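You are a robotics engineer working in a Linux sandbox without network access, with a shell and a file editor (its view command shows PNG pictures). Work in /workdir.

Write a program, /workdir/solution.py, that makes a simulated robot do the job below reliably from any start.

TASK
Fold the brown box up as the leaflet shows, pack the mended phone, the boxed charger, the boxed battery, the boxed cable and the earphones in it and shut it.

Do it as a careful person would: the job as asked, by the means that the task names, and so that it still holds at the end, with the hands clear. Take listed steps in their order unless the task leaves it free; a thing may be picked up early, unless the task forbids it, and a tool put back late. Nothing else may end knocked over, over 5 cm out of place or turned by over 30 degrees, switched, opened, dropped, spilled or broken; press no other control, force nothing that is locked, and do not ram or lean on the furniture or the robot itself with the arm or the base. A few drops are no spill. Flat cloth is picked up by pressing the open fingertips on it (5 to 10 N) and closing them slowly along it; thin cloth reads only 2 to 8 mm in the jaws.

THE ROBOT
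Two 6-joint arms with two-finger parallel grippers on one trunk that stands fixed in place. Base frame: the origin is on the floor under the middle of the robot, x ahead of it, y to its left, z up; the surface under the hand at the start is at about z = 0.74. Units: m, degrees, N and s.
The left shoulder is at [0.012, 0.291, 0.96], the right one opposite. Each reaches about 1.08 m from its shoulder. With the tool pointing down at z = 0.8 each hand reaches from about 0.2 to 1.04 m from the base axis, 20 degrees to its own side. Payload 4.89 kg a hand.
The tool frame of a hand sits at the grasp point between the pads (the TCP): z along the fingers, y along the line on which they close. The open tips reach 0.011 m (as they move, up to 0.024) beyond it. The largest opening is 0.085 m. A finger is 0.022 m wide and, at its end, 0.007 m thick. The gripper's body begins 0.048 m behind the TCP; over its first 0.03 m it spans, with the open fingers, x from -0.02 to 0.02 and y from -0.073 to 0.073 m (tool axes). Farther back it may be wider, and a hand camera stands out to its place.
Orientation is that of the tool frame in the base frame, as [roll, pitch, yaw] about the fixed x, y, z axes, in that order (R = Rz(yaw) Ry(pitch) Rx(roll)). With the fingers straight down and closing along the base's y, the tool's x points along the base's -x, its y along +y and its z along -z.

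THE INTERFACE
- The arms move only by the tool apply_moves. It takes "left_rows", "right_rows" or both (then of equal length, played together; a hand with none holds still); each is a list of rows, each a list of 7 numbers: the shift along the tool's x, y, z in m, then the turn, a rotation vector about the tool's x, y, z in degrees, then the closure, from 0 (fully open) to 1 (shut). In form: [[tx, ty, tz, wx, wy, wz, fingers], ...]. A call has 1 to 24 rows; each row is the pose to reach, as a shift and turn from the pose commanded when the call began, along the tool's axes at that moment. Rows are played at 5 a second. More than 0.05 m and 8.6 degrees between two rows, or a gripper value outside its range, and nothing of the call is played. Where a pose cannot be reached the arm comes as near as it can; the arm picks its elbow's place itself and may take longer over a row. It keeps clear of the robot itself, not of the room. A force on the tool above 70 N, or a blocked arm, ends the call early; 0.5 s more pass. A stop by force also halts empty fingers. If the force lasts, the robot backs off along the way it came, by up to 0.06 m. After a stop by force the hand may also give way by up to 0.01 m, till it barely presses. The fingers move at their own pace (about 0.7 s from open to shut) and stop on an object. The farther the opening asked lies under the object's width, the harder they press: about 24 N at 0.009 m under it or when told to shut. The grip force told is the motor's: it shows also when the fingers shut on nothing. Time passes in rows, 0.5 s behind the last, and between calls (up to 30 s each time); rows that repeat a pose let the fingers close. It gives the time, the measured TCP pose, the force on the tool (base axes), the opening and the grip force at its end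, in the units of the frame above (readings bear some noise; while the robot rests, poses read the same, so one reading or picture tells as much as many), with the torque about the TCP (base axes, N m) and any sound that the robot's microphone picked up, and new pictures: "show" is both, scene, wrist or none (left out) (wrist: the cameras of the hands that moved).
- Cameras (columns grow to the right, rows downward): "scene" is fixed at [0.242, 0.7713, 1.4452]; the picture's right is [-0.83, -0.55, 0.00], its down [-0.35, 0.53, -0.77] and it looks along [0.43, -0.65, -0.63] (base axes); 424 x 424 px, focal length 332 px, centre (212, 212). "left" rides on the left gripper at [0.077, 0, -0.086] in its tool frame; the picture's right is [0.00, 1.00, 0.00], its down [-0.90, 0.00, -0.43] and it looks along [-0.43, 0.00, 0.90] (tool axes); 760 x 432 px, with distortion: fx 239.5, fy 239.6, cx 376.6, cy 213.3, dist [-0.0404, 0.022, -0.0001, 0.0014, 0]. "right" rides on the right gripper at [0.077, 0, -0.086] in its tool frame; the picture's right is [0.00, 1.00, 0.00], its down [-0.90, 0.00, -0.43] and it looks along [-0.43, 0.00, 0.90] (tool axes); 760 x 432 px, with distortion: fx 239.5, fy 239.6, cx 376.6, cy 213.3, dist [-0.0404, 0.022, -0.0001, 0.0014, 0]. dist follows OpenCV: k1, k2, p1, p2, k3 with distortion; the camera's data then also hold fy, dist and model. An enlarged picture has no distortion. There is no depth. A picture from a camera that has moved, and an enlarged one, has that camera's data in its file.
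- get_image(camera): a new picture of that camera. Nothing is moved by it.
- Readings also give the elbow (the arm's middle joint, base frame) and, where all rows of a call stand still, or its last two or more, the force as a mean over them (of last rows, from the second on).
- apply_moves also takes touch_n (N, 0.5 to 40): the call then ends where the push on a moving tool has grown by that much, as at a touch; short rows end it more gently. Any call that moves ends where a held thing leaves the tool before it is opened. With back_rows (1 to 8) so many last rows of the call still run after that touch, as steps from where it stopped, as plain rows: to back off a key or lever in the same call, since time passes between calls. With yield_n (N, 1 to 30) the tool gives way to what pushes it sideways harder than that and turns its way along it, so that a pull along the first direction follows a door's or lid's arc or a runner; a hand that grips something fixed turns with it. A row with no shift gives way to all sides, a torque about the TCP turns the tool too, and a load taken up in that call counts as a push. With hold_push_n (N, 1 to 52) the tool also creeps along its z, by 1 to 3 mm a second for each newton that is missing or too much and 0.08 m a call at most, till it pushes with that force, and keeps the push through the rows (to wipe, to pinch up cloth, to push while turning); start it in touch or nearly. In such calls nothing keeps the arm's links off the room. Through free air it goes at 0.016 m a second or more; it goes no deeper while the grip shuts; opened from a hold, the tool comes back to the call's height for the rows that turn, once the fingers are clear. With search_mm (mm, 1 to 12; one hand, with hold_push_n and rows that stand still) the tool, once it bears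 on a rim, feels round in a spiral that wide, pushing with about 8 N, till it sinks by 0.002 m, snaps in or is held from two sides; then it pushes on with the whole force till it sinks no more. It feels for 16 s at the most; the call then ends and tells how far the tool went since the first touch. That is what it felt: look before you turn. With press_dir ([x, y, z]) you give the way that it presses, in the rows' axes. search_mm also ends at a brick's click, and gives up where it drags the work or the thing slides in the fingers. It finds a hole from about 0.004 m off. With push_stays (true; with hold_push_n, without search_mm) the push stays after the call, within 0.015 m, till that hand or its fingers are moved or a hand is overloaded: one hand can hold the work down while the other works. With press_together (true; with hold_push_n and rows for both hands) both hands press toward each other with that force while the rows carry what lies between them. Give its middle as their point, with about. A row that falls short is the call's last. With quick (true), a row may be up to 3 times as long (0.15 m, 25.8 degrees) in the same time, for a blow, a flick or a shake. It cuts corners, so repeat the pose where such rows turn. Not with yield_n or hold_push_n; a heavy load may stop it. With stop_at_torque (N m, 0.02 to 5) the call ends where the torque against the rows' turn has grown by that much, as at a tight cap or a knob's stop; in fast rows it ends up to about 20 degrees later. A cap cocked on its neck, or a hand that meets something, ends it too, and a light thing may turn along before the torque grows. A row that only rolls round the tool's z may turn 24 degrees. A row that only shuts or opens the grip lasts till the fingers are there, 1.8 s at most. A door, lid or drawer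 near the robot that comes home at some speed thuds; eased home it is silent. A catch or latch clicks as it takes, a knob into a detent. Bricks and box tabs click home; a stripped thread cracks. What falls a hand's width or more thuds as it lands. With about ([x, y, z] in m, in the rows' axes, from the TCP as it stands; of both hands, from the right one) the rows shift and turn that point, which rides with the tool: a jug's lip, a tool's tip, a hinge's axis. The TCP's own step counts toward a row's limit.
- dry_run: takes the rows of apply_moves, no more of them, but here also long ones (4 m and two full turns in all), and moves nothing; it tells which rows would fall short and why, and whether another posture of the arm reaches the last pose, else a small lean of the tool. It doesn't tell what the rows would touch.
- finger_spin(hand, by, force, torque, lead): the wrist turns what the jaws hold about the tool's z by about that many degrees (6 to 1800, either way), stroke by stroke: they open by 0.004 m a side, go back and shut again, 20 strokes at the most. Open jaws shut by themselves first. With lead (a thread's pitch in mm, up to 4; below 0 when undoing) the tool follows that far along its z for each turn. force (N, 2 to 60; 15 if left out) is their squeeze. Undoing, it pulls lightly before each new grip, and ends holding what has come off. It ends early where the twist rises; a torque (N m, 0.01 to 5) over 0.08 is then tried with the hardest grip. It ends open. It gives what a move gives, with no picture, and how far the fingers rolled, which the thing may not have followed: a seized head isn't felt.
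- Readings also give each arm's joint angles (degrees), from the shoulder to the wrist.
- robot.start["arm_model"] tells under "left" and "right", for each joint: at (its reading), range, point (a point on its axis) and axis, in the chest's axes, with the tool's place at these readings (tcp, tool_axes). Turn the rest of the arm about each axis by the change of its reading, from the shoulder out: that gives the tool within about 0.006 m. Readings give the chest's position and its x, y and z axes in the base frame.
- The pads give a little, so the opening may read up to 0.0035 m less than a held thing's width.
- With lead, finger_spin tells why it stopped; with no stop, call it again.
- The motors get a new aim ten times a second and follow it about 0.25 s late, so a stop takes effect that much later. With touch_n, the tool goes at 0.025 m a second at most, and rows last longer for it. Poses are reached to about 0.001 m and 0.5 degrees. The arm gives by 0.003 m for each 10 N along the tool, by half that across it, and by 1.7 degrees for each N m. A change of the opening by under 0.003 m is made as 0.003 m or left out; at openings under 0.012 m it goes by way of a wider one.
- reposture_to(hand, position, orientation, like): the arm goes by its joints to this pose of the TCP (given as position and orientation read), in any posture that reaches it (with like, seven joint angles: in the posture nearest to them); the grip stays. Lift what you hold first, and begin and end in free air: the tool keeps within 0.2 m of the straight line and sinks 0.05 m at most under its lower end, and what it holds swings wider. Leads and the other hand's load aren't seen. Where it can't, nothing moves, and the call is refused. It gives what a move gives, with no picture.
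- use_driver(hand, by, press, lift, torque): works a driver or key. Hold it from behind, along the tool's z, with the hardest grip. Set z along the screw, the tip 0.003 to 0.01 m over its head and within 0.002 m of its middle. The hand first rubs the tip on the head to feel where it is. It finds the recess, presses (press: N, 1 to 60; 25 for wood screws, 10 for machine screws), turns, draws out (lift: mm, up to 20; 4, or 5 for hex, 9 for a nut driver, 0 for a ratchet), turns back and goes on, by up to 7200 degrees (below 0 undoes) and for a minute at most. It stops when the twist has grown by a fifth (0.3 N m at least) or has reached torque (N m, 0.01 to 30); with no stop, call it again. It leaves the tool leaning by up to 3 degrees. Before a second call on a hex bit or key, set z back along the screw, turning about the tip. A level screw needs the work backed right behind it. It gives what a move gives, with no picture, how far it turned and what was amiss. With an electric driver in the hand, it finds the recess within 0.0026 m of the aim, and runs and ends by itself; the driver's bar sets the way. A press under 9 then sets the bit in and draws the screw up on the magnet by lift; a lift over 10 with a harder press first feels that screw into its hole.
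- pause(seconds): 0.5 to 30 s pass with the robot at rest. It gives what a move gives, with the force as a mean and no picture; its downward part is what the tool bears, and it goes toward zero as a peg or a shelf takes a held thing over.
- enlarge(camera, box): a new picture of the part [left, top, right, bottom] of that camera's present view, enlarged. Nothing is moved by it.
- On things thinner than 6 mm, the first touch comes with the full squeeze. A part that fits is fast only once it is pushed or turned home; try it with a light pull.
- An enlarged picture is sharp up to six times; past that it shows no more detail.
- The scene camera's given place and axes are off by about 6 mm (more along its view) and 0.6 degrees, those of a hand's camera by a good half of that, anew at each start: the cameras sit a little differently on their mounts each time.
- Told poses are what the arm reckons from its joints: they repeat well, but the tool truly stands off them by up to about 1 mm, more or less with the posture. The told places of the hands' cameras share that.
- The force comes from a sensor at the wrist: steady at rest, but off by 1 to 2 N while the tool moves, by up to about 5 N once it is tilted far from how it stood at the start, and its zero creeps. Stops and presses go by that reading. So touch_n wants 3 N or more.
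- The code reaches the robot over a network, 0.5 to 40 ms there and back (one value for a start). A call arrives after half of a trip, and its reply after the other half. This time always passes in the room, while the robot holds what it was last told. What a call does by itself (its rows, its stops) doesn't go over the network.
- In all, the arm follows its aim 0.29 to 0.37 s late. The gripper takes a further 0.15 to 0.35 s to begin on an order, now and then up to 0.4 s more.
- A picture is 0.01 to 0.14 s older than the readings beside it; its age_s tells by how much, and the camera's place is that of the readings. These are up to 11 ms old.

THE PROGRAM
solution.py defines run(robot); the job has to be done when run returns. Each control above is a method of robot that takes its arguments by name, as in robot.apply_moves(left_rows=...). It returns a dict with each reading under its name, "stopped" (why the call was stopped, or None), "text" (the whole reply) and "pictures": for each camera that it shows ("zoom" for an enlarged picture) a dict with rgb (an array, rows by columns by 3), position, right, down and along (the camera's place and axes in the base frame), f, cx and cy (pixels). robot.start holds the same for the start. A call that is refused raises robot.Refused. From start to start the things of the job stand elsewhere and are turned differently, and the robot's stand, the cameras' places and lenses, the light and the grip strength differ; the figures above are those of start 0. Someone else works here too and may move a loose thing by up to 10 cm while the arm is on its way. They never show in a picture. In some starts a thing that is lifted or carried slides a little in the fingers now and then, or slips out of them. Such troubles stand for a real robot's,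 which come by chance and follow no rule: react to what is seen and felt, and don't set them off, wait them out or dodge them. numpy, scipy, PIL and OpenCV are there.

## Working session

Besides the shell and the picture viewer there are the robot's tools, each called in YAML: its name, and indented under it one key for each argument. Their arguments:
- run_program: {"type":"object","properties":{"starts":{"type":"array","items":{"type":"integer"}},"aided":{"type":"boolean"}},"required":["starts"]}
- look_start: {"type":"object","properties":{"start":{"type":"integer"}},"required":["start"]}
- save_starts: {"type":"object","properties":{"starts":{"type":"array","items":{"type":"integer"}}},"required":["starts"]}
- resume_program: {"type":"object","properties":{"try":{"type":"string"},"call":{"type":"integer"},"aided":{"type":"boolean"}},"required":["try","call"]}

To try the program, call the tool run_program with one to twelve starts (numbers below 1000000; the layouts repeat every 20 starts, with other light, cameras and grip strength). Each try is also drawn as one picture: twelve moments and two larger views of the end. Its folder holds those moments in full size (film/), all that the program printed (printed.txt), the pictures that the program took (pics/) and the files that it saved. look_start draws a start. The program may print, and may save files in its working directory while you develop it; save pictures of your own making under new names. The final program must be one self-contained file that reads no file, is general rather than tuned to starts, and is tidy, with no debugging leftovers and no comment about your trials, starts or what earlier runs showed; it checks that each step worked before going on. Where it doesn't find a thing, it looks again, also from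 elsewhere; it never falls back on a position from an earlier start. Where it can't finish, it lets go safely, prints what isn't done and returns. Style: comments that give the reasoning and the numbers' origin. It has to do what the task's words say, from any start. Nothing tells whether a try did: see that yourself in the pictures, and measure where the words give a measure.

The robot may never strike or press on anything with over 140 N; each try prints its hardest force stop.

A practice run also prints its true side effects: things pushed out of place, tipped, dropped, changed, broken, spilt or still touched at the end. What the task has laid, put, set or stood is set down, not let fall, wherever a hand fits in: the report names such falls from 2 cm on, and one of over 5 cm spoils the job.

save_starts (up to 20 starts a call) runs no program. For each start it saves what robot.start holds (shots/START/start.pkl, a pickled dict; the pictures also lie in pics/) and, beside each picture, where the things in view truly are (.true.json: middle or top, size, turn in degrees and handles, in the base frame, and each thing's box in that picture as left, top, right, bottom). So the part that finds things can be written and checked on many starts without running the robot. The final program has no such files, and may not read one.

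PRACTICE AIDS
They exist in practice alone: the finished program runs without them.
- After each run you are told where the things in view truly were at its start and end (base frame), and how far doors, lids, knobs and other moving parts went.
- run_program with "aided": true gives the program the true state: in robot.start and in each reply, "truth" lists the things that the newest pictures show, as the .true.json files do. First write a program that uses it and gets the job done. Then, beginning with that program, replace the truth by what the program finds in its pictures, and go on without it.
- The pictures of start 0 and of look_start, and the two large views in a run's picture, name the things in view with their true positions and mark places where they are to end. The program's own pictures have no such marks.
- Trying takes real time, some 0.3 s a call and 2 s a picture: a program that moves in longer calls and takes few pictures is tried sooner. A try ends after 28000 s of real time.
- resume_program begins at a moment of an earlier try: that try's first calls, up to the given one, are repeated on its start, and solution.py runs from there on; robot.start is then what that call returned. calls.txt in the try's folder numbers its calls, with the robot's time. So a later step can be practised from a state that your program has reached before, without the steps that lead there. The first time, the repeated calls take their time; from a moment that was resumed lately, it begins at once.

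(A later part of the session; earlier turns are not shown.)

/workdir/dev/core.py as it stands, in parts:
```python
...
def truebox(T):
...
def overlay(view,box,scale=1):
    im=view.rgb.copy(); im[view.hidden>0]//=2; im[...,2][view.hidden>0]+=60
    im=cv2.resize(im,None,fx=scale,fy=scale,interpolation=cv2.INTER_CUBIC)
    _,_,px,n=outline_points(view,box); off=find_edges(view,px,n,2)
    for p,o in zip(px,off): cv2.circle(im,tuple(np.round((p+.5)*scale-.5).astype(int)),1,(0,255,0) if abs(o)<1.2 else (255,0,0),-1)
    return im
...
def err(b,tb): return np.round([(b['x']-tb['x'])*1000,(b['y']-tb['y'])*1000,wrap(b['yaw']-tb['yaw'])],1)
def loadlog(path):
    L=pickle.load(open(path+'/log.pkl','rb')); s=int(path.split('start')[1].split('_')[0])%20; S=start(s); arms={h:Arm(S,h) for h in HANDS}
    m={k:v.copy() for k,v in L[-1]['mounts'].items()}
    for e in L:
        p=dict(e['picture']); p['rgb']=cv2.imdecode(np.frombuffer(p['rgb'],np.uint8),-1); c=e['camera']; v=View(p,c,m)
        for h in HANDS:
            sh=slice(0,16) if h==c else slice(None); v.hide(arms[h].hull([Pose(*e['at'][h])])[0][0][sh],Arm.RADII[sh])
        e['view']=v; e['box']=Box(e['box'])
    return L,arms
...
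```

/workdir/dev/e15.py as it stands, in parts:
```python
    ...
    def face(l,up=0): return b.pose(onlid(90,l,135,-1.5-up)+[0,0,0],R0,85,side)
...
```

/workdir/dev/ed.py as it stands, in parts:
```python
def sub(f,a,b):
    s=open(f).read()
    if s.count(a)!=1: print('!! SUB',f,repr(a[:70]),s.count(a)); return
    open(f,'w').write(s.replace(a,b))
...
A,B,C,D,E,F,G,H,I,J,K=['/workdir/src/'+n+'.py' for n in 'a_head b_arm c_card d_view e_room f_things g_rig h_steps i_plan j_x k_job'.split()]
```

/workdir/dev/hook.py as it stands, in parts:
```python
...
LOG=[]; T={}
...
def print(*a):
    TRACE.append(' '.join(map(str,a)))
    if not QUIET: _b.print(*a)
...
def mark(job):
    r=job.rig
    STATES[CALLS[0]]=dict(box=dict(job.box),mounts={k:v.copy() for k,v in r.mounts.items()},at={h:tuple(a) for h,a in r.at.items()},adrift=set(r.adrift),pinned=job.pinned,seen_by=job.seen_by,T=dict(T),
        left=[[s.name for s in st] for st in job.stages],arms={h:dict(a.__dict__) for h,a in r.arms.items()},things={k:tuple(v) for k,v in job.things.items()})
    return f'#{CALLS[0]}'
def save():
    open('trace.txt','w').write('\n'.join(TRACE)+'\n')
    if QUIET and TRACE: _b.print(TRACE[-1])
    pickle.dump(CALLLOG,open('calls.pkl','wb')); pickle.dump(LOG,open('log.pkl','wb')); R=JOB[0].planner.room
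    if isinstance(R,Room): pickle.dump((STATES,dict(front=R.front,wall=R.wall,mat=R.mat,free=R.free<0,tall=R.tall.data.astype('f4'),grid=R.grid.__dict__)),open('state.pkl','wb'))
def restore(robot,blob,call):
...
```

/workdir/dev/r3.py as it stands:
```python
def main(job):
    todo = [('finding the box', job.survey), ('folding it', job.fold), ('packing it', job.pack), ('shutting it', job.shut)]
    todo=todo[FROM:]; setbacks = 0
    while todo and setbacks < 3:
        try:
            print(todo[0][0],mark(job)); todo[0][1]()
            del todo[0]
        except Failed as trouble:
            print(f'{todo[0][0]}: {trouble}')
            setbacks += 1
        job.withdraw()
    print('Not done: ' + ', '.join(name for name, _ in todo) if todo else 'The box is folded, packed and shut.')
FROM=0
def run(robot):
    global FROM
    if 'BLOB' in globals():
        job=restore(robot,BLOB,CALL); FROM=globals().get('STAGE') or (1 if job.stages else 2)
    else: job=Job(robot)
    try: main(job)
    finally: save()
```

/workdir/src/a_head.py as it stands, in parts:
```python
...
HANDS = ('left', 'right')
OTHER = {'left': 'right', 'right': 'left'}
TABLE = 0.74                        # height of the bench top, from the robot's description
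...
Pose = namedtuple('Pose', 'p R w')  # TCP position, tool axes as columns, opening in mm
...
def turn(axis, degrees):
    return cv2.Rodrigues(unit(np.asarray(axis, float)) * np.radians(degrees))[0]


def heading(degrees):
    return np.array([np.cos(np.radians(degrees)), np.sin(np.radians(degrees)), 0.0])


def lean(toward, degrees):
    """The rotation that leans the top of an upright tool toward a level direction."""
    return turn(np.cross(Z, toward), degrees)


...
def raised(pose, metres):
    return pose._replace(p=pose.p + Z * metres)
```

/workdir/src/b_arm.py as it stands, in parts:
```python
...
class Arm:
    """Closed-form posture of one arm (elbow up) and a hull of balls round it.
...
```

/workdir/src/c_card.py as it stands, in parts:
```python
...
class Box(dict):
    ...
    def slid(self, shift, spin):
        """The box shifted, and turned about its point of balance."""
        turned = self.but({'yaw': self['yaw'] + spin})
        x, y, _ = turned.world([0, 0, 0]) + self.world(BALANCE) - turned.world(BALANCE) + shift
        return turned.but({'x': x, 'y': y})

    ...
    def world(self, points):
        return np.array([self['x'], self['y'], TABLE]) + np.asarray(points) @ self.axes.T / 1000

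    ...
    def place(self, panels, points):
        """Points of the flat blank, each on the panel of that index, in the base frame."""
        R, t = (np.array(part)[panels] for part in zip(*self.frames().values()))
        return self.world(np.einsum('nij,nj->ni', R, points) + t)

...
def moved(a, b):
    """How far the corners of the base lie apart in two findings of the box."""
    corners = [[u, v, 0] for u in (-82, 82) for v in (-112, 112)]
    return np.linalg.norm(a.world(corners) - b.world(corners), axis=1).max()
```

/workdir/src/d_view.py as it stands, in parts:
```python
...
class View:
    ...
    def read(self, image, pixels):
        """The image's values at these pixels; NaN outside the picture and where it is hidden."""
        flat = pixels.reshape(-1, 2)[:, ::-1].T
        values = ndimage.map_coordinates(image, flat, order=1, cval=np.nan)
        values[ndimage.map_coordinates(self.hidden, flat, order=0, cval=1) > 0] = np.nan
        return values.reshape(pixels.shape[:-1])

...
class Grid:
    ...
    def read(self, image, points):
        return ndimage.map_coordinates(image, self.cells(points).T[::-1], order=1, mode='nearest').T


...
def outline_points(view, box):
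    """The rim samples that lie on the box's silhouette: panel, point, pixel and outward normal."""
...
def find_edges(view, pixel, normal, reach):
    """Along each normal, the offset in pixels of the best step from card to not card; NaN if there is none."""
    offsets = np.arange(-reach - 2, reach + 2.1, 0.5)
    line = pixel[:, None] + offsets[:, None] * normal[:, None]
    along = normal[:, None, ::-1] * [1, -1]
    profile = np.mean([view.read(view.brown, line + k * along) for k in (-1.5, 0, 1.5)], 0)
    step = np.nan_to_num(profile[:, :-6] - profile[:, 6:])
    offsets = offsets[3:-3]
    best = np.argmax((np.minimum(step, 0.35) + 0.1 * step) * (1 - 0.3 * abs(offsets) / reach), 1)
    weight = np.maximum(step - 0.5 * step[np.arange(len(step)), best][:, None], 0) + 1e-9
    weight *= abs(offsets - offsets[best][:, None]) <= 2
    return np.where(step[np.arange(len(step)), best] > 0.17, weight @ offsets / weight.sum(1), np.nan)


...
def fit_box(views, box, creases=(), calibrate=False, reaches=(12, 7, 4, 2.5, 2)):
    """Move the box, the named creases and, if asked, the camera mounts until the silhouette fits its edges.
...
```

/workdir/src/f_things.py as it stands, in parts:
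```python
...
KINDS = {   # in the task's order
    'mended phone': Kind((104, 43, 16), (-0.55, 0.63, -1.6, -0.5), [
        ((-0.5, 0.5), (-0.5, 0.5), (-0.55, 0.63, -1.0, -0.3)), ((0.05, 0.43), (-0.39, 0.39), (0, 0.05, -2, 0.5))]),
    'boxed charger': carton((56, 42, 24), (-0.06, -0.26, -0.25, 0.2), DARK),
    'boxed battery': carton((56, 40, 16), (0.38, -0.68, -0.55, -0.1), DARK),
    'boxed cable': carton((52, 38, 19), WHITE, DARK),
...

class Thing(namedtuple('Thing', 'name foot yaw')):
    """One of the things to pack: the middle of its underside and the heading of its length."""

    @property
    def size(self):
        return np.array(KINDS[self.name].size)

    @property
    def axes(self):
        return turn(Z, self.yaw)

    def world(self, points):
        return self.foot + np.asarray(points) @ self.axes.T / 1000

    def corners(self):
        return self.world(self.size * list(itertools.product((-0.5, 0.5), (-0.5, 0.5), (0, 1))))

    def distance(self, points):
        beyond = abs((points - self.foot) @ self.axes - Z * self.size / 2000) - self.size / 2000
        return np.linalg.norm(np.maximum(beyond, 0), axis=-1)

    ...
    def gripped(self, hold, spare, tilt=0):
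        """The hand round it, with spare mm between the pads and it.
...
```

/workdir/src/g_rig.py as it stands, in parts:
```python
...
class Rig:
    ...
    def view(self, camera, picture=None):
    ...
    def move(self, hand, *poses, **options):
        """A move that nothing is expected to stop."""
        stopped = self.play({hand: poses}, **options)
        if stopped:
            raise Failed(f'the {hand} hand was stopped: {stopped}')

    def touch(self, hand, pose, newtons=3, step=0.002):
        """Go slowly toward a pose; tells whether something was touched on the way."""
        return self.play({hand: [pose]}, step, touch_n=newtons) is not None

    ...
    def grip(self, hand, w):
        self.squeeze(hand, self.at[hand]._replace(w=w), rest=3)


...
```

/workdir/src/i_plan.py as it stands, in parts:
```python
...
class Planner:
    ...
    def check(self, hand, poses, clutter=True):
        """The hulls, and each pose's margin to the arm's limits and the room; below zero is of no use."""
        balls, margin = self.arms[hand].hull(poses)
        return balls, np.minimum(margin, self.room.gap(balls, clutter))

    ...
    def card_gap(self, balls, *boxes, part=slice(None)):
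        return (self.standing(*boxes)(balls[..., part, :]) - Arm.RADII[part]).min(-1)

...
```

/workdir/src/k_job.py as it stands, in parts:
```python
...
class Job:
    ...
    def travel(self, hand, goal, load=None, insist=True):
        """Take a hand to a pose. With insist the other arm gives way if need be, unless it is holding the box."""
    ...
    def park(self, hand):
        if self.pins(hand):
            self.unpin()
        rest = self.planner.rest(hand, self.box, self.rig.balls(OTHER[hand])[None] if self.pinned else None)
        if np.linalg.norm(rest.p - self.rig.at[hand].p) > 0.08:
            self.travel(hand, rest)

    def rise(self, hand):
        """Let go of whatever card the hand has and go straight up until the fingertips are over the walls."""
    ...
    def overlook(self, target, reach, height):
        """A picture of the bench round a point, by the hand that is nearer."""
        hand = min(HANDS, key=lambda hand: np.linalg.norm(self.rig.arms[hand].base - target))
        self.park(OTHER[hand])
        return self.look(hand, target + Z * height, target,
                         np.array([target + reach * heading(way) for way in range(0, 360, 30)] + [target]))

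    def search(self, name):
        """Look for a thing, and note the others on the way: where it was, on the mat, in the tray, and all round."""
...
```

View /workdir/pics/t.png

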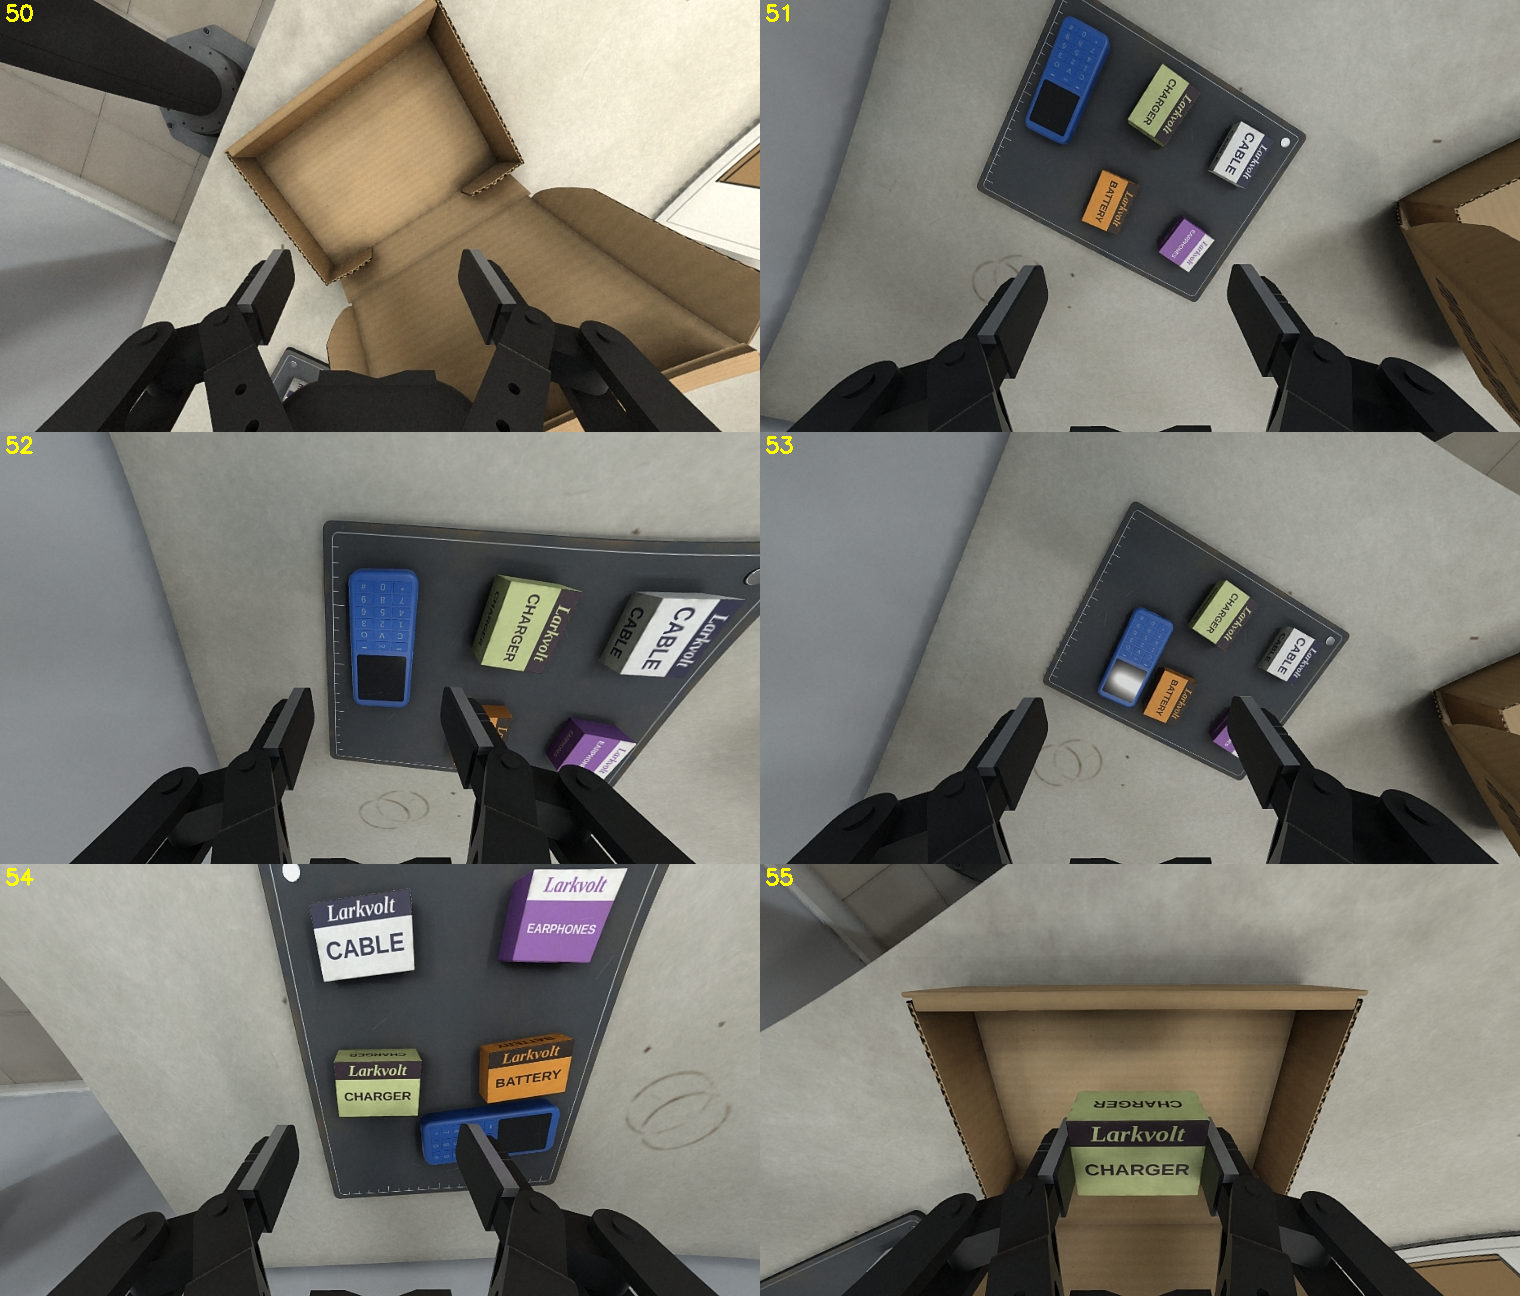

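```bash
cd /workdir && cat > dev/t43.py <<'E'
import sys
exec(open('dev/core.py').read())
L,arms=loadlog('runs/088_start35')
tiles=[]
for i,e in enumerate(L[:70]):
    if 'calibrate' in e['by']:
        v=e['view']; tb=truebox({k:t for k,t in e['truth'].items()})
        b,sh=fit_box([v],tb)
        print(i,e['t'],e['camera'],np.round(v.place[0],2),err(b,tb),round(sh,2),len(outline_points(v,tb)[0]),np.round([tb['x'],tb['y'],tb['yaw']],3))
        if e['camera']=='right' and len(tiles)<4: tiles.append(overlay(v,b))
Image.fromarray(np.vstack([np.hstack(tiles[k:k+2]) for k in range(0,len(tiles),2)])).save('pics/t.png')
print(L[-1]['mounts'])
E
python3 dev/t43.py
```

```text
7 16.6 left [0.44 0.06 1.19] [-0.9  1.  -0.1] 0.91 233 [  0.561   0.025 -11.626]
8 21.4 left [ 0.54 -0.02  1.15] [-1.   0.8 -0.1] 0.98 210 [  0.561   0.025 -11.626]
9 29.8 left [0.59 0.03 1.03] [-0.6  0.8 -0.1] 0.89 208 [  0.561   0.025 -11.626]
10 39.2 right [ 0.49 -0.08  1.07] [0.7 0.4 0.1] 0.7 193 [  0.561   0.025 -11.626]
11 44.0 right [ 0.59 -0.    1.03] [ 0.7 -0.1  0.1] 0.63 189 [  0.561   0.025 -11.626]
12 52.3 right [ 0.59 -0.    1.03] [ 0.1 -0.2  0.2] 0.59 148 [  0.561   0.025 -11.626]
13 57.5 right [ 0.49 -0.08  1.07] [0.7 0.2 0.1] 0.74 194 [  0.561   0.025 -11.626]
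14 62.3 right [ 0.59 -0.    1.03] [0.2 0.1 0.1] 0.67 189 [  0.561   0.025 -11.626]
15 70.6 right [ 0.59 -0.    1.03] [0.3 0.  0.3] 0.57 148 [  0.561   0.025 -11.626]
16 75.8 right [ 0.49 -0.08  1.07] [0.9 0.2 0.1] 0.76 192 [  0.561   0.025 -11.626]
17 80.6 right [ 0.59 -0.    1.03] [ 0.3 -0.1  0.1] 0.68 186 [  0.561   0.025 -11.626]
18 88.9 right [ 0.59 -0.    1.03] [ 0.2 -0.1  0.2] 0.57 147 [  0.561   0.025 -11.626]
26 112.0 left [0.44 0.06 1.19] [-0.6  1.1 -0.1] 0.9 233 [  0.561   0.025 -11.626]
27 116.9 left [ 0.54 -0.02  1.15] [-0.9  0.9 -0.1] 0.97 209 [  0.561   0.025 -11.626]
28 125.3 left [0.58 0.04 1.03] [-0.7  0.8 -0.1] 0.88 203 [  0.561   0.025 -11.626]
29 134.6 right [ 0.49 -0.08  1.07] [0.7 0.3 0.1] 0.75 193 [  0.561   0.025 -11.626]
30 139.4 right [ 0.59 -0.    1.03] [ 0.4 -0.1  0.2] 0.65 188 [  0.561   0.025 -11.626]
31 147.7 right [ 0.58 -0.    1.03] [0.1 0.3 0.2] 0.53 147 [  0.561   0.025 -11.626]
32 152.9 right [ 0.49 -0.08  1.07] [0.6 0.6 0.1] 0.73 193 [  0.561   0.025 -11.626]
33 157.7 right [ 0.59 -0.    1.03] [0.3 0.1 0.1] 0.61 188 [  0.561   0.025 -11.626]
34 166.0 right [ 0.59 -0.    1.03] [ 0.2 -0.1  0.3] 0.56 144 [  0.561   0.025 -11.626]
35 171.3 right [ 0.49 -0.08  1.07] [0.5 0.  0.1] 0.73 192 [  0.561   0.025 -11.626]
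36 176.1 right [ 0.59 -0.    1.03] [ 0.1 -0.1  0.1] 0.68 189 [  0.561   0.025 -11.626]
37 184.4 right [ 0.59 -0.    1.03] [ 0.2 -0.1  0.2] 0.59 147 [  0.561   0.025 -11.626]
45 207.2 left [0.44 0.06 1.19] [-0.5  0.9 -0.1] 0.91 235 [  0.561   0.025 -11.626]
46 212.0 left [ 0.54 -0.02  1.15] [-0.7  0.6 -0.1] 0.97 209 [  0.561   0.025 -11.626]
47 220.3 left [0.59 0.04 1.03] [-0.4  0.7 -0.1] 0.88 205 [  0.561   0.025 -11.626]
48 229.3 right [ 0.49 -0.08  1.07] [0.5 0.1 0.1] 0.72 193 [  0.561   0.025 -11.626]
49 234.1 right [ 0.59 -0.    1.03] [0.2 0.2 0.2] 0.63 188 [  0.561   0.025 -11.626]
50 242.4 right [ 0.58 -0.    1.03] [0.1 0.  0.2] 0.64 147 [  0.561   0.025 -11.626]
{'left': array([ 0.    , -0.0007, -0.0022, -0.1659,  0.0649, -0.0463]), 'right': array([-0.0001,  0.0004,  0.0032, -0.249 , -0.1249, -0.0768]), 'scene': array([ 0.0008,  0.0004, -0.0004, -0.0736,  0.2555,  0.093 ])}
```

View /workdir/pics/t.png

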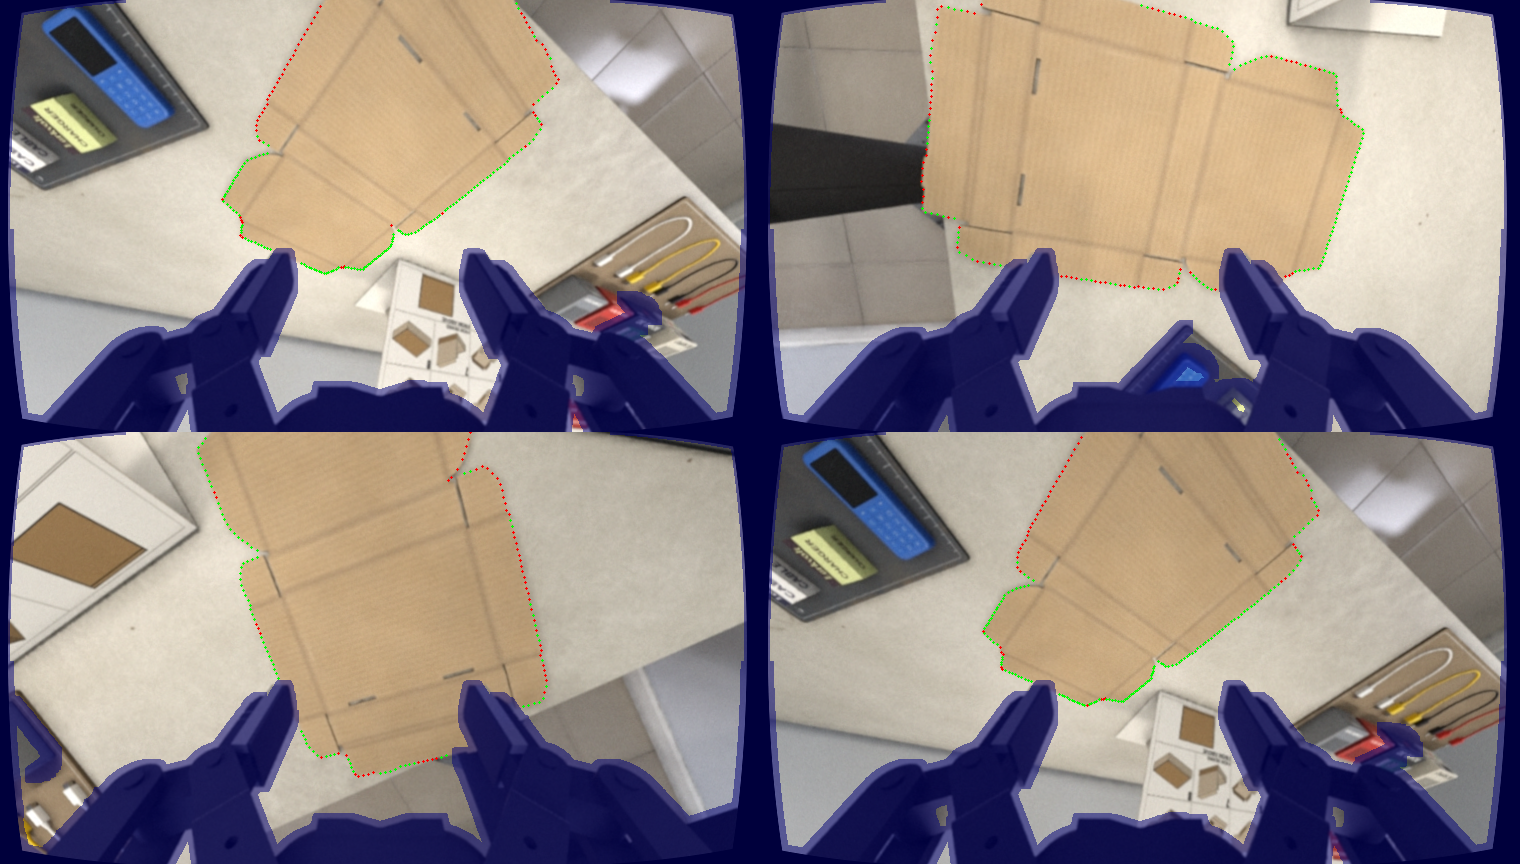

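```bash
cd /workdir && ls -d runs/*/log.pkl | sed 's/runs\///; s/\/log.pkl//' | tr '\n' ' ' ; nproc; cat > dev/t44.py <<'E'
import sys
exec(open('dev/core.py').read())
def steps(view,pixel,normal,reach,half=3):
    offsets=np.arange(-reach-half/2-.5,reach+half/2+.6,.5)
    line = pixel[:, None] + offsets[:, None] * normal[:, None]
    along = normal[:, None, ::-1] * [1, -1]
    profile = np.mean([view.read(view.brown, line + k * along) for k in (-1.5, 0, 1.5)], 0)
    return np.nan_to_num(profile[:, :-2*half] - profile[:, 2*half:]).max(1)
done=set()
for path in sorted(glob.glob('runs/*/log.pkl'))[::-1]:
    s=int(path.split('start')[1].split('/')[0].split('_')[0])
    if s in done: continue
    try: L,arms=loadlog(path[:-8])
    except Exception as e: continue
    out=''
    for h in HANDS:
        E=[e for e in L if 'calibrate' in e['by'] and e['camera']==h][-3:]
        if not E: continue
        S=[];W=[];N=[]
        for e in E:
            v=e['view']; b=fit_box([v],e['box'])[0]; _,_,px,n=outline_points(v,b)
            S+=list(steps(v,px,n,2)); W+=list(steps(v,px,n,2,5)); N+=list(steps(v,px-12*n,n,2))+list(steps(v,px+12*n,n,2))
        out+=f' {h[0]} {np.percentile(S,[10,50]).round(2)} wide {np.percentile(W,[10,50]).round(2)} noise {np.percentile(N,[50,90]).round(2)}'
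    if out: done.add(s); print(s,out)
E
python3 dev/t44.py 2>&1 | sort -n
```

```text
045_start0 045_start1 045_start10 045_start13 045_start16 045_start19 045_start7 045_start8 046_start0 047_start0 049_start0 055_start0 056_start0 061_start0 062_start0 063_start0 064_start0 065_start0 066_start0 067_start0 068_start0 069_start1 069_start10 069_start16 069_start4 070_start1 073_start4 074_start1 074_start10 074_start13 074_start18 074_start4 074_start6 074_start7 074_start8 076_start1 076_start13 076_start8 077_start1 077_start11 077_start14 077_start17 077_start18 077_start2 077_start3 077_start5 077_start7 077_start9 078_start5 079_start18 080_start11 081_start5 082_start18 083_start11 084_start5 085_start18 088_start20 088_start24 088_start25 088_start26 088_start27 088_start28 088_start30 088_start32 088_start33 088_start35 088_start36 088_start39 2
0  l [0.18 0.2 ] wide [0.25 0.28] noise [0.   0.01] r [0.2  0.22] wide [0.26 0.29] noise [0.   0.01]
1  l [0.18 0.21] wide [0.25 0.28] noise [0.   0.01] r [0.18 0.21] wide [0.25 0.28] noise [0.01 0.02]
2  l [0.2  0.22] wide [0.27 0.29] noise [0.   0.01] r [0.19 0.22] wide [0.26 0.29] noise [0.   0.01]
3  l [0.18 0.21] wide [0.25 0.27] noise [0.   0.01] r [0.17 0.19] wide [0.24 0.26] noise [0.01 0.01]
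4  l [0.19 0.22] wide [0.27 0.3 ] noise [0.01 0.01] r [0.2  0.23] wide [0.27 0.3 ] noise [0.01 0.02]
5  l [0.21 0.23] wide [0.28 0.3 ] noise [0.01 0.02] r [0.2  0.22] wide [0.27 0.29] noise [0.   0.01]
6  l [0.21 0.23] wide [0.27 0.3 ] noise [0.   0.01] r [0.19 0.21] wide [0.26 0.28] noise [0.   0.01]
7  l [0.2  0.25] wide [0.27 0.32] noise [0.01 0.01] r [0.18 0.24] wide [0.25 0.31] noise [0.01 0.01]
8  l [0.15 0.22] wide [0.2  0.29] noise [0.   0.01] r [0.1  0.21] wide [0.14 0.28] noise [0.01 0.01]
9  l [0.19 0.22] wide [0.26 0.29] noise [0.   0.01] r [0.19 0.21] wide [0.26 0.28] noise [0.   0.01]
10  l [0.2  0.22] wide [0.26 0.28] noise [0.   0.01] r [0.18 0.19] wide [0.25 0.26] noise [0.   0.01]
11  l [0.18 0.2 ] wide [0.26 0.28] noise [0.01 0.02] r [0.19 0.21] wide [0.26 0.28] noise [0.01 0.02]
13  l [0.19 0.21] wide [0.26 0.28] noise [0.   0.01] r [0.19 0.21] wide [0.26 0.28] noise [0.   0.01]
14  l [0.17 0.21] wide [0.23 0.28] noise [0.   0.01] r [0.15 0.2 ] wide [0.21 0.27] noise [0.   0.01]
16  l [0.19 0.21] wide [0.26 0.28] noise [0.   0.01] r [0.18 0.2 ] wide [0.25 0.27] noise [0.   0.01]
17  l [0.21 0.24] wide [0.28 0.31] noise [0.01 0.01] r [0.19 0.22] wide [0.25 0.29] noise [0.01 0.02]
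18  l [0.2  0.23] wide [0.26 0.3 ] noise [0.01 0.02] r [0.17 0.21] wide [0.24 0.29] noise [0.   0.01]
20  l [0.21 0.24] wide [0.29 0.32] noise [0.01 0.02] r [0.2  0.23] wide [0.27 0.3 ] noise [0.01 0.02]
24  l [0.19 0.21] wide [0.26 0.28] noise [0.   0.01] r [0.19 0.22] wide [0.26 0.29] noise [0.01 0.02]
25  l [0.18 0.2 ] wide [0.25 0.27] noise [0.   0.01] r [0.19 0.21] wide [0.25 0.28] noise [0.01 0.01]
26  l [0.19 0.21] wide [0.25 0.28] noise [0.   0.01] r [0.18 0.19] wide [0.25 0.27] noise [0.   0.01]
27  l [0.18 0.22] wide [0.25 0.3 ] noise [0.   0.01] r [0.16 0.23] wide [0.21 0.3 ] noise [0.01 0.02]
28  l [0.17 0.2 ] wide [0.24 0.28] noise [0.01 0.02] r [0.18 0.21] wide [0.24 0.28] noise [0.01 0.01]
30  l [0.21 0.24] wide [0.28 0.31] noise [0.01 0.02] r [0.19 0.21] wide [0.26 0.29] noise [0.01 0.01]
32  l [0.2  0.23] wide [0.27 0.29] noise [0.   0.01] r [0.18 0.2 ] wide [0.25 0.27] noise [0.   0.01]
33  l [0.19 0.21] wide [0.27 0.29] noise [0.01 0.02] r [0.19 0.21] wide [0.26 0.29] noise [0.01 0.01]
35  l [0.18 0.2 ] wide [0.24 0.26] noise [0.   0.01] r [0.16 0.18] wide [0.23 0.25] noise [0.   0.01]
36  l [0.19 0.21] wide [0.25 0.27] noise [0.   0.01] r [0.19 0.21] wide [0.25 0.27] noise [0.   0.01]
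39  l [0.19 0.21] wide [0.25 0.27] noise [0.   0.01] r [0.19 0.21] wide [0.25 0.27] noise [0.   0.01]
```

```bash
cd /workdir && sed -i 's/best\] > 0.17, weight/best] > EDGE, weight/' src/d_view.py && cat > dev/t45.py <<'E'
import sys
exec(open('dev/core.py').read())
rng=np.random.default_rng(0)
R={0.17:[],0.12:[]}
for path in sorted(glob.glob('runs/088*')+glob.glob('runs/077*')):
    L,arms=loadlog(path)
    for i,e in enumerate(L):
        if 'inspect' in e['by'] and i%3==0 and e['truth']['brown box']['stamp']==i:
            tb=truebox({k:t for k,t in e['truth'].items() if t['stamp']==i or 'pivot' not in t}|{k:{'now':t['now']} for k,t in e['truth'].items() if t['stamp']!=i and 'now' in t})
            g=tb.slid(np.r_[rng.normal(0,0.003,2),0],rng.normal(0,.7)); a=rng.uniform(0,360); w=tb.slid(0.035*heading(a),0)
            for EDGE in R:
                b,sh=fit_box([e['view']],g); b2,sh2=fit_box([e['view']],w)
                R[EDGE].append([np.hypot(*err(b,tb)[:2]),abs(err(b,tb)[2]),sh,sh2 if moved(b2,tb)>0.01 else np.nan])
for k,r in R.items():
    r=np.array(r); print(k,len(r),'err',np.percentile(r[:,0],[50,90,99]).round(1),'yaw',np.percentile(r[:,1],[50,90,99]).round(2),'share',np.percentile(r[:,2],[0,1,10,50]).round(2),'wrong',np.nanpercentile(r[:,3],[50,90,99,100]).round(2))
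E
time python3 dev/t45.py
```

```text
0.17 322 err [ 1.4  2.7 11.8] yaw [0.2  0.49 0.7 ] share [0.39 0.48 0.76 0.92] wrong [0.   0.44 0.58 0.77]
0.12 322 err [ 1.4  2.6 11.6] yaw [0.2  0.49 0.7 ] share [0.43 0.47 0.78 0.93] wrong [0.21 0.48 0.63 0.88]
real	1m31.090s
user	1m32.790s
sys	0m5.846s
```

```bash
cd /workdir && cp -r src src_bak_1100 && cat dev/ed.py dev/res.py dev/mk.sh && sed -n 20,165p src/i_plan.py
```

```text
def sub(f,a,b):
    s=open(f).read()
    if s.count(a)!=1: print('!! SUB',f,repr(a[:70]),s.count(a)); return
    open(f,'w').write(s.replace(a,b))
def between(f,a,b,new):
    s=open(f).read(); i=s.find(a); j=len(s) if b is None else s.find(b,i)
    if i<0 or j<0: print('!! BETWEEN',f,repr(a[:70]),i,j); return
    open(f,'w').write(s[:i]+new+s[j:])
A,B,C,D,E,F,G,H,I,J,K=['/workdir/src/'+n+'.py' for n in 'a_head b_arm c_card d_view e_room f_things g_rig h_steps i_plan j_x k_job'.split()]
# usage: res.py RUN CALL runfile  -> builds solution.py that restores the job's state of that moment
import sys,pickle,zlib,base64,subprocess
run,call,f=sys.argv[1],int(sys.argv[2]),sys.argv[3:] or ['dev/r3.py']
import glob
S,r=pickle.load(open(sorted(glob.glob(f'/workdir/runs/{run}*/state.pkl'),key=len)[0],'rb'))
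if call not in S: sys.exit(f'no such mark {list(S)}')
blob=base64.b85encode(zlib.compress(pickle.dumps((S[call],r)),9))
open('/workdir/dev/_blob.py','w').write(f'BLOB={blob!r}\nCALL={call}\n')
subprocess.run(['/workdir/dev/mk.sh','dev/_blob.py',*f])
#!/bin/sh
cd /workdir; cat src/[a-y]_*.py dev/hook.py "$@" > solution.py; python3 -m py_compile solution.py
def pinning(box, pin, z=CARD + 4):
    (u, v), R = pin
    return box.pose([u, v, z], R)


class Planner:
    """Chooses hands, tool attitudes, routes and places for the box that keep clear of everything."""

    def __init__(self, arms, room):
        self.arms, self.room, self.pins = arms, room, {}
        self.random = np.random.default_rng(0)

    def check(self, hand, poses, clutter=True):
        """The hulls, and each pose's margin to the arm's limits and the room; below zero is of no use."""
        balls, margin = self.arms[hand].hull(poses)
        return balls, np.minimum(margin, self.room.gap(balls, clutter))

    def follow(self, hand, poses, clutter=True):
        """The same for poses to be gone through without letting go: one margin for all."""
        balls, margin = self.check(hand, poses, clutter)
        rolls = self.arms[hand].roll(np.array([q.p for q in poses]), np.array([q.R for q in poses]))
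        return balls, margin.min() if len(poses) < 2 or abs(np.diff(rolls)).max() < 170 else -1.0

    @staticmethod
    def standing(*boxes):
        """A function that tells how far points are from the card that stands up."""
        tree = cKDTree(np.vstack([*(box.skin() for box in boxes), [0, 0, -1]]))
        return lambda points: np.minimum(tree.query(points, distance_upper_bound=0.15)[0], 0.15) - CARD / 2000

    def card_gap(self, balls, *boxes, part=slice(None)):
        return (self.standing(*boxes)(balls[..., part, :]) - Arm.RADII[part]).min(-1)

    def pin_choices(self, step, box):
        """The pinning poses that clear the card all through a step, with their leans. They hold wherever the box is."""
        key = (step.name, tuple(round(box[name] / 20) for name in PANELS))
        if key not in self.pins:
            pins = [(slope, (spot, R)) for slope, R in PIN_AXES for spot in step.spots]
            balls = self.arms['left'].hull([pinning(box, pin) for _, pin in pins])[0]
            gap = self.card_gap(balls, box, *map(box.but, [*step.passing, step.result]), part=Arm.HAND)
            self.pins[key] = [(slope, pin) for (slope, pin), fits in zip(pins, gap > 0.006) if fits]
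        return self.pins[key]

    def pins_in_reach(self, step, box, hand, pinned):
        """Those of them that this hand can take: the pins, their costs, hulls and margins. Staying put costs least."""
        choices = list(self.pin_choices(step, box))
        if pinned and pinned[0] == hand and any(
                spot == pinned[1][0] and R is pinned[1][1] for _, (spot, R) in choices):
            choices.append((-5, pinned[1]))
        hulls, margins = self.check(hand, [pinning(box, pin) for _, pin in choices])
        margins = np.minimum(margins, self.check(hand, [pinning(box, pin, 75) for _, pin in choices])[1])
        fits = np.flatnonzero((margins > 0) & (self.room.depth(hulls[:, -1]) > 0.02))
        return ([choices[k][1] for k in fits], np.array([0.00025 * (choices[k][0] - 25) for k in fits]),
                hulls[fits], margins[fits])

    def plan(self, step, box, pinned=None, failed=(), first=False):
        """The best way to make a step, or None.

        pinned: the hand and the pin that are in place already; failed: plans that came to nothing, whose like is
        shunned; first: any plan with room to spare will do.
        """
        if step.spots is None:
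            return self.plan_both(step, box, failed)
        options = []
        for hand, (rank, variant) in itertools.product(HANDS, enumerate(step.variants)):
            balls, margin = self.follow(hand, step.keys(box, variant))
            cost = 0.001 * rank + sum(SHUN for plan in failed if plan.hand == hand and plan.variant is variant)
            if margin > 0 and step.supported(box, variant, self.room):
                options.append((min(margin, ENOUGH), cost, hand, variant, balls))
        best, reachable = None, {}
        for margin, cost, hand, variant, balls in sorted(options, key=lambda option: option[1] - option[0]):
            other = OTHER[hand]
            if best and margin - cost + 0.008 * bool(pinned and pinned[0] == other) <= best.score:
                continue
            if other not in reachable:
                reachable[other] = self.pins_in_reach(step, box, other, pinned)
            pins, costs, hulls, margins = reachable[other]
            if not pins:
                continue
            for radius in np.unique(Arm.BERTH.round(2)):
                alike = Arm.BERTH.round(2) == radius
                near = cKDTree(balls[:, alike].reshape(-1, 3)).query(hulls, distance_upper_bound=0.22)[0]
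                margins = np.minimum(margins, (near - Arm.BERTH).min(1) - Arm.BERTH[alike].max())
            askew = {spot: step.askew(variant, spot) for spot in step.spots}
            skews = np.array([askew[spot] for spot, _ in pins])
            shunned = [sum(SHUN for plan in failed if plan.hand == hand and plan.pin[1] is R) for _, R in pins]
            scores = np.minimum(margins, margin) - cost - costs - shunned - 0.04 * np.maximum(skews - 0.1, 0)
            usable = (margins > 0) & (skews < 0.3)
            k = np.argmax(np.where(usable, scores + 0.01 * np.minimum(margins, 0.06), -1))
            if usable[k] and (best is None or scores[k] > best.score):
                best = Plan(scores[k], hand, variant, pins[k])
                if first and best.score > SPARE:
                    break
        return best

    def plan_both(self, step, box, failed):
        plans = []
        for rank, variant in enumerate(step.variants):
            keys = step.keys(box, variant)
            (left, one), (right, two) = (self.follow(hand, [key[hand] for key in keys]) for hand in HANDS)
            margin = min(one, two, gaps(left, right).min(), ENOUGH)
            cost = 0.001 * rank + sum(SHUN for plan in failed if plan.variant is variant)
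            if margin > 0:
                plans.append(Plan(margin - cost, None, variant, None))
        return max(plans, key=lambda plan: plan.score, default=None)

    def route(self, hand, a, b, others, box, load=None, effort=600):
        """Poses from a to b that keep clear of the room, the other arm and the box, or None.

        load: points of a held thing, in the tool's frame. It is taken round the lid rather than high over it.
        effort: how many random steps to try where no plain way is free.
        """
        arm, card = self.arms[hand], self.standing(box)

        def spare(poses):
            """The hand's balls, and how much more room each pose has than is wanted, for each kind of obstacle."""
            balls, own = arm.hull(poses)
            found = [gaps(balls, others) - 0.002, own, self.room.gap(balls) - 0.01, (card(balls) - Arm.RADII).min(1) - 0.012]
            if load is not None:
                found.append(card(np.array([q.p + load @ q.R.T for q in poses])).min(1) - 0.012)
            return balls[:, Arm.HAND], np.array(found).T

        def clear(*stops):
            """The path through these stops if it is free. It may be as tight as its ends are, but only near them."""
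            path = [pose._replace(w=b.w) for one, two in zip(stops, stops[1:]) if one is not two
                    for pose in arm.line(one, two)]
            balls, found = spare(path)
            away = np.linalg.norm(balls[:, None] - ends, axis=-1).max(-1)
            return path if (found >= np.minimum((tight - 0.004 + 0.08 * away[..., None]).min(1), 0)).all() else None

        ends, tight = spare([a._replace(w=b.w), b])
        if tight[1, 0] < -0.008:
            return None
        ways = [(vias, height) for vias in ([], [self.rest(hand, box)])
                for height in (0, TABLE + 0.14, TABLE + 0.2, TABLE + 0.27)]
        if load is not None:
            line = arm.line(a, b)
            half = line[len(line) // 2]
            ways[1:1] = [([half._replace(p=half.p + far * heading(way))], 0)
                         for far in (0.05, 0.1, 0.16) for way in range(0, 360, 45)]
        for vias, height in ways:
            path = clear(a, *[raised(q, height - q.p[2]) if q.p[2] < height else q for q in [a, *vias, b]], b)
            if path:
                return path
        return self.feel_way(a, b, clear, effort)

    def feel_way(self, a, b, clear, effort):
```

```bash
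cd /workdir && cat > /tmp/e.py <<'E'
exec(open('/workdir/dev/ed.py').read())
sub(D,"""    return np.where(step[np.arange(len(step)), best] > EDGE, weight""","""    # The card's edge steps by 0.16 in the most blurred pictures and by 0.25 in sharp ones; grain by 0.02.
    return np.where(step[np.arange(len(step)), best] > 0.13, weight""")
sub(F,'''class Thing(namedtuple('Thing', 'name foot yaw')):
    """One of the things to pack: the middle of its underside and the heading of its length."""

    @property
    def size(self):
        return np.array(KINDS[self.name].size)
''','''# After a fall a thing may lie on any face. For each way to lie: which of its measures are length, width and height.
LIES = {'face up': [0, 1, 2], 'face down': [0, 1, 2], 'on its side': [0, 2, 1], 'on end': [1, 2, 0]}


class Thing(namedtuple('Thing', 'name foot yaw lie', defaults=['face up'])):
    """One of the things to pack: the middle of its underside, the heading of its length and how it lies."""

    @property
    def size(self):
        return np.array(KINDS[self.name].size)[LIES[self.lie]]
''')
E
python3 /tmp/e.py; cat > dev/x7.py <<'E'
def tumble(job,name,across,dest,lie,yaw=None):
    """turn a thing by 90 degrees about the jaws and set it at dest"""
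    rig=job.rig; th=job.things[name]; best=None
    for hand,flip,s,dy in itertools.product(HANDS,(1,-1),(45,-45),range(0,360,30)):
        hold=(across,flip,s,max(4,min(th.size[2]/2,25)-8)); a=th.gripped(hold,16); j=a.R[:,1]
        Q=turn(Z,dy)@lean(np.cross(Z,j),-2*s)
        c=th.world(Z*th.size/2); cs=(th.corners()-c)@Q.T
        c2=np.array([*dest[:2],dest[2]-cs[:,2].min()])
        b=Pose(c2+Q@(a.p-c),Q@a.R,a.w)
        balls,m=job.planner.check(hand,[a,raised(a,.07),b,raised(b,.07)],clutter=False)
        near=[(o.distance(balls[:,Arm.HAND])-Arm.RADII[Arm.HAND]).min() for o in job.things.values() if o.name!=name]
        m=min(m.min(),job.planner.card_gap(balls,job.box).min(),*near)
        if best is None or m-min(dy,360-dy)/1e5>best[0]: best=(m-min(dy,360-dy)/1e5,hand,a,b,Q)
    m,hand,a,b,Q=best; print(name,'margin',round(m*1000),hand)
    job.park(OTHER[hand]); job.travel(hand,raised(a,.07)); rig.move(hand,raised(a,.02),step=.015); rig.touch(hand,a,4,0.004)
    rig.grip(hand,th.size[across]-7); w=rig.at[hand].w
    rig.move(hand,raised(a,.11)._replace(w=w),step=.012); job.travel(hand,raised(b,.11)._replace(w=w))
    rig.move(hand,raised(b,.02)._replace(w=w),step=.015); rig.touch(hand,raised(b,-.006)._replace(w=w),3,0.003); rig.grip(hand,a.w)
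    rig.move(hand,raised(rig.at[hand],.1),step=.012,rest=1)
    ax=Q@th.axes; flat=[k for k in range(3) if abs(ax[2,k])<.5]; k=max(flat,key=lambda k:th.size[k])
    job.things[name]=Thing(name,np.array(dest),np.degrees(np.arctan2(ax[1,k],ax[0,k])),lie)
def looks(job):
    mat, tray = job.planner.room.mat.mean(0), job.box.world([0, 0, 0])
    for p,h in ((mat,.27),((mat+tray)/2,.32),(mat+0.1*heading(135),.3)):
        job.overlook(p,.13,h); LOG[-1]['known']={k:tuple(v) for k,v in job.things.items()}
    for n in KINDS: print('   ',n,job.things[n].lie,job.things[n].foot.round(3),round(job.things[n].yaw),{k:T[n].get(k) for k in ('centre','yaw','tilt')})
    print(mark(job))
def run(robot):
    job=restore(robot,BLOB,CALL)
    try:
        job.search('mended phone'); N=list(KINDS); F={n:job.things[n].foot for n in N}
        B=np.array([0.645,-0.21,TABLE])
        for rnd in ([(3,0,B,'on its side'),(4,0,None,'on its side'),(2,1,None,'on end'),(1,0,None,'on its side')],
                    [(3,0,B,'face down'),(4,0,None,'face down'),(2,0,None,'face down'),(1,0,None,'face down')],
                    [(3,1,B,'on end'),(4,1,None,'on end'),(2,0,None,'on its side'),(1,1,None,'on end')]):
            for k,across,dest,lie in rnd:
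                try: tumble(job,N[k],across,F[N[k]] if dest is None else dest,lie)
                except Failed as e: print(e); job.rise('left'); job.rise('right')
            looks(job)
    finally: save()
E
python3 dev/res.py 088_start25 273 dev/x7.py && echo ok
```

```text
ok
```

resume_program:
  try: "088_start25"
  call: 273
  aided: true

```text
start 25: the program ran to its end; ended at 1151 s after 157 calls; force stops 0; side effects: none; picture: runs/089_start25/film.png
truly, at the start (base frame, m): brown box middle [0.616, -0.017, 0.741], turned -66.0 degrees; mended phone middle [0.558, -0.322, 0.754], turned -109.0 degrees; brown box inside top [0.618, -0.016, 0.743], turned -66.0 degrees; boxed charger middle [0.651, -0.331, 0.758], turned -116.0 degrees; boxed battery middle [0.613, -0.429, 0.754], turned -107.0 degrees; boxed cable middle [0.735, -0.364, 0.755], turned -110.0 degrees; earphones middle [0.696, -0.462, 0.755], turned -118.0 degrees; brown box left side middle [0.562, 0.106, 0.741], turned to 0.0 degrees (shut 90.0, open 0.0); brown box left front ear middle [0.465, 0.062, 0.741], turned to -0.0 degrees (shut 90.0, open 0.0); brown box front wall middle [0.521, -0.059, 0.741], turned to -0.0 degrees (shut 90.0, open 0.0); brown box wall top middle [0.497, -0.07, 0.741], turned to -0.0 degrees (shut 90.0, open 0.0); brown box inner wall middle [0.474, -0.08, 0.741], turned to -0.0 degrees (shut 90.0, open 0.0); brown box left back ear middle [0.657, 0.147, 0.741], turned to 0.0 degrees (shut 90.0, open 0.0); brown box back wall middle [0.712, 0.025, 0.741], turned to -0.0 degrees (shut 90.0, open 0.0); brown box right side middle [0.671, -0.14, 0.741], turned to 0.0 degrees (shut 90.0, open 0.0); brown box right front ear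 middle [0.573, -0.183, 0.741], turned to -0.0 degrees (shut 90.0, open 0.0)
truly, at the end (base frame, m): brown box middle [0.621, -0.019, 0.741], turned -65.0 degrees; mended phone middle [0.558, -0.322, 0.754], turned -109.0 degrees; brown box inside top [0.623, -0.018, 0.743], turned -65.0 degrees; boxed charger middle [0.649, -0.332, 0.774], turned 73.0 degrees; boxed battery middle [0.62, -0.431, 0.766], turned -107.0 degrees; boxed cable middle [0.644, -0.21, 0.766], turned -121.0 degrees; earphones middle [0.696, -0.462, 0.768], turned 79.0 degrees; small black mat middle [0.636, -0.384, 0.743], turned -112.0 degrees; brown box right front ear middle [0.586, -0.127, 0.764], turned to 89.6 degrees (shut 90.0, open 0.0); brown box right side middle [0.669, -0.12, 0.764], turned to 89.4 degrees (shut 90.0, open 0.0); brown box wall top middle [0.55, -0.052, 0.787], turned to 88.4 degrees (shut 90.0, open 0.0); brown box front wall middle [0.547, -0.053, 0.764], turned to 89.3 degrees (shut 90.0, open 0.0); brown box inner wall middle [0.554, -0.05, 0.765], turned to 90.7 degrees (shut 90.0, open 0.0); brown box right back ear middle [0.731, -0.063, 0.764], turned to 85.4 degrees (shut 90.0, open 0.0); brown box right lid wing middle [0.814, -0.056, 0.84], turned to 58.6 degrees (shut 90.0, open 0.0); brown box left front ear middle [0.515, 0.023, 0.764], turned to 89.6 degrees (shut 90.0, open 0.0)
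truly, parts that move: brown box left side turns from 90 (shut) to 0 (open) degrees: 0 at the start, 0 to 159.7 on the way, 89.6 at the end; brown box left front ear turns from 90 (shut) to 0 (open) degrees: -0 at the start, -74.7 to 145.8 on the way, 89.6 at the end; brown box front wall turns from 90 (shut) to 0 (open) degrees: -0 at the start, -0 to 90.6 on the way, 89.3 at the end; brown box wall top turns from 90 (shut) to 0 (open) degrees: -0 at the start, -0 to 98.4 on the way, 88.4 at the end; brown box inner wall turns from 90 (shut) to 0 (open) degrees: -0 at the start, -0 to 109.3 on the way, 90.7 at the end; brown box left back ear turns from 90 (shut) to 0 (open) degrees: 0 at the start, -74.7 to 143 on the way, 85.6 at the end; brown box back wall turns from 90 (shut) to 0 (open) degrees: -0 at the start, -0.1 to 41.4 on the way, 41.2 at the end; brown box right side turns from 90 (shut) to 0 (open) degrees: 0 at the start, 0 to 159.7 on the way, 89.4 at the end
#430
```

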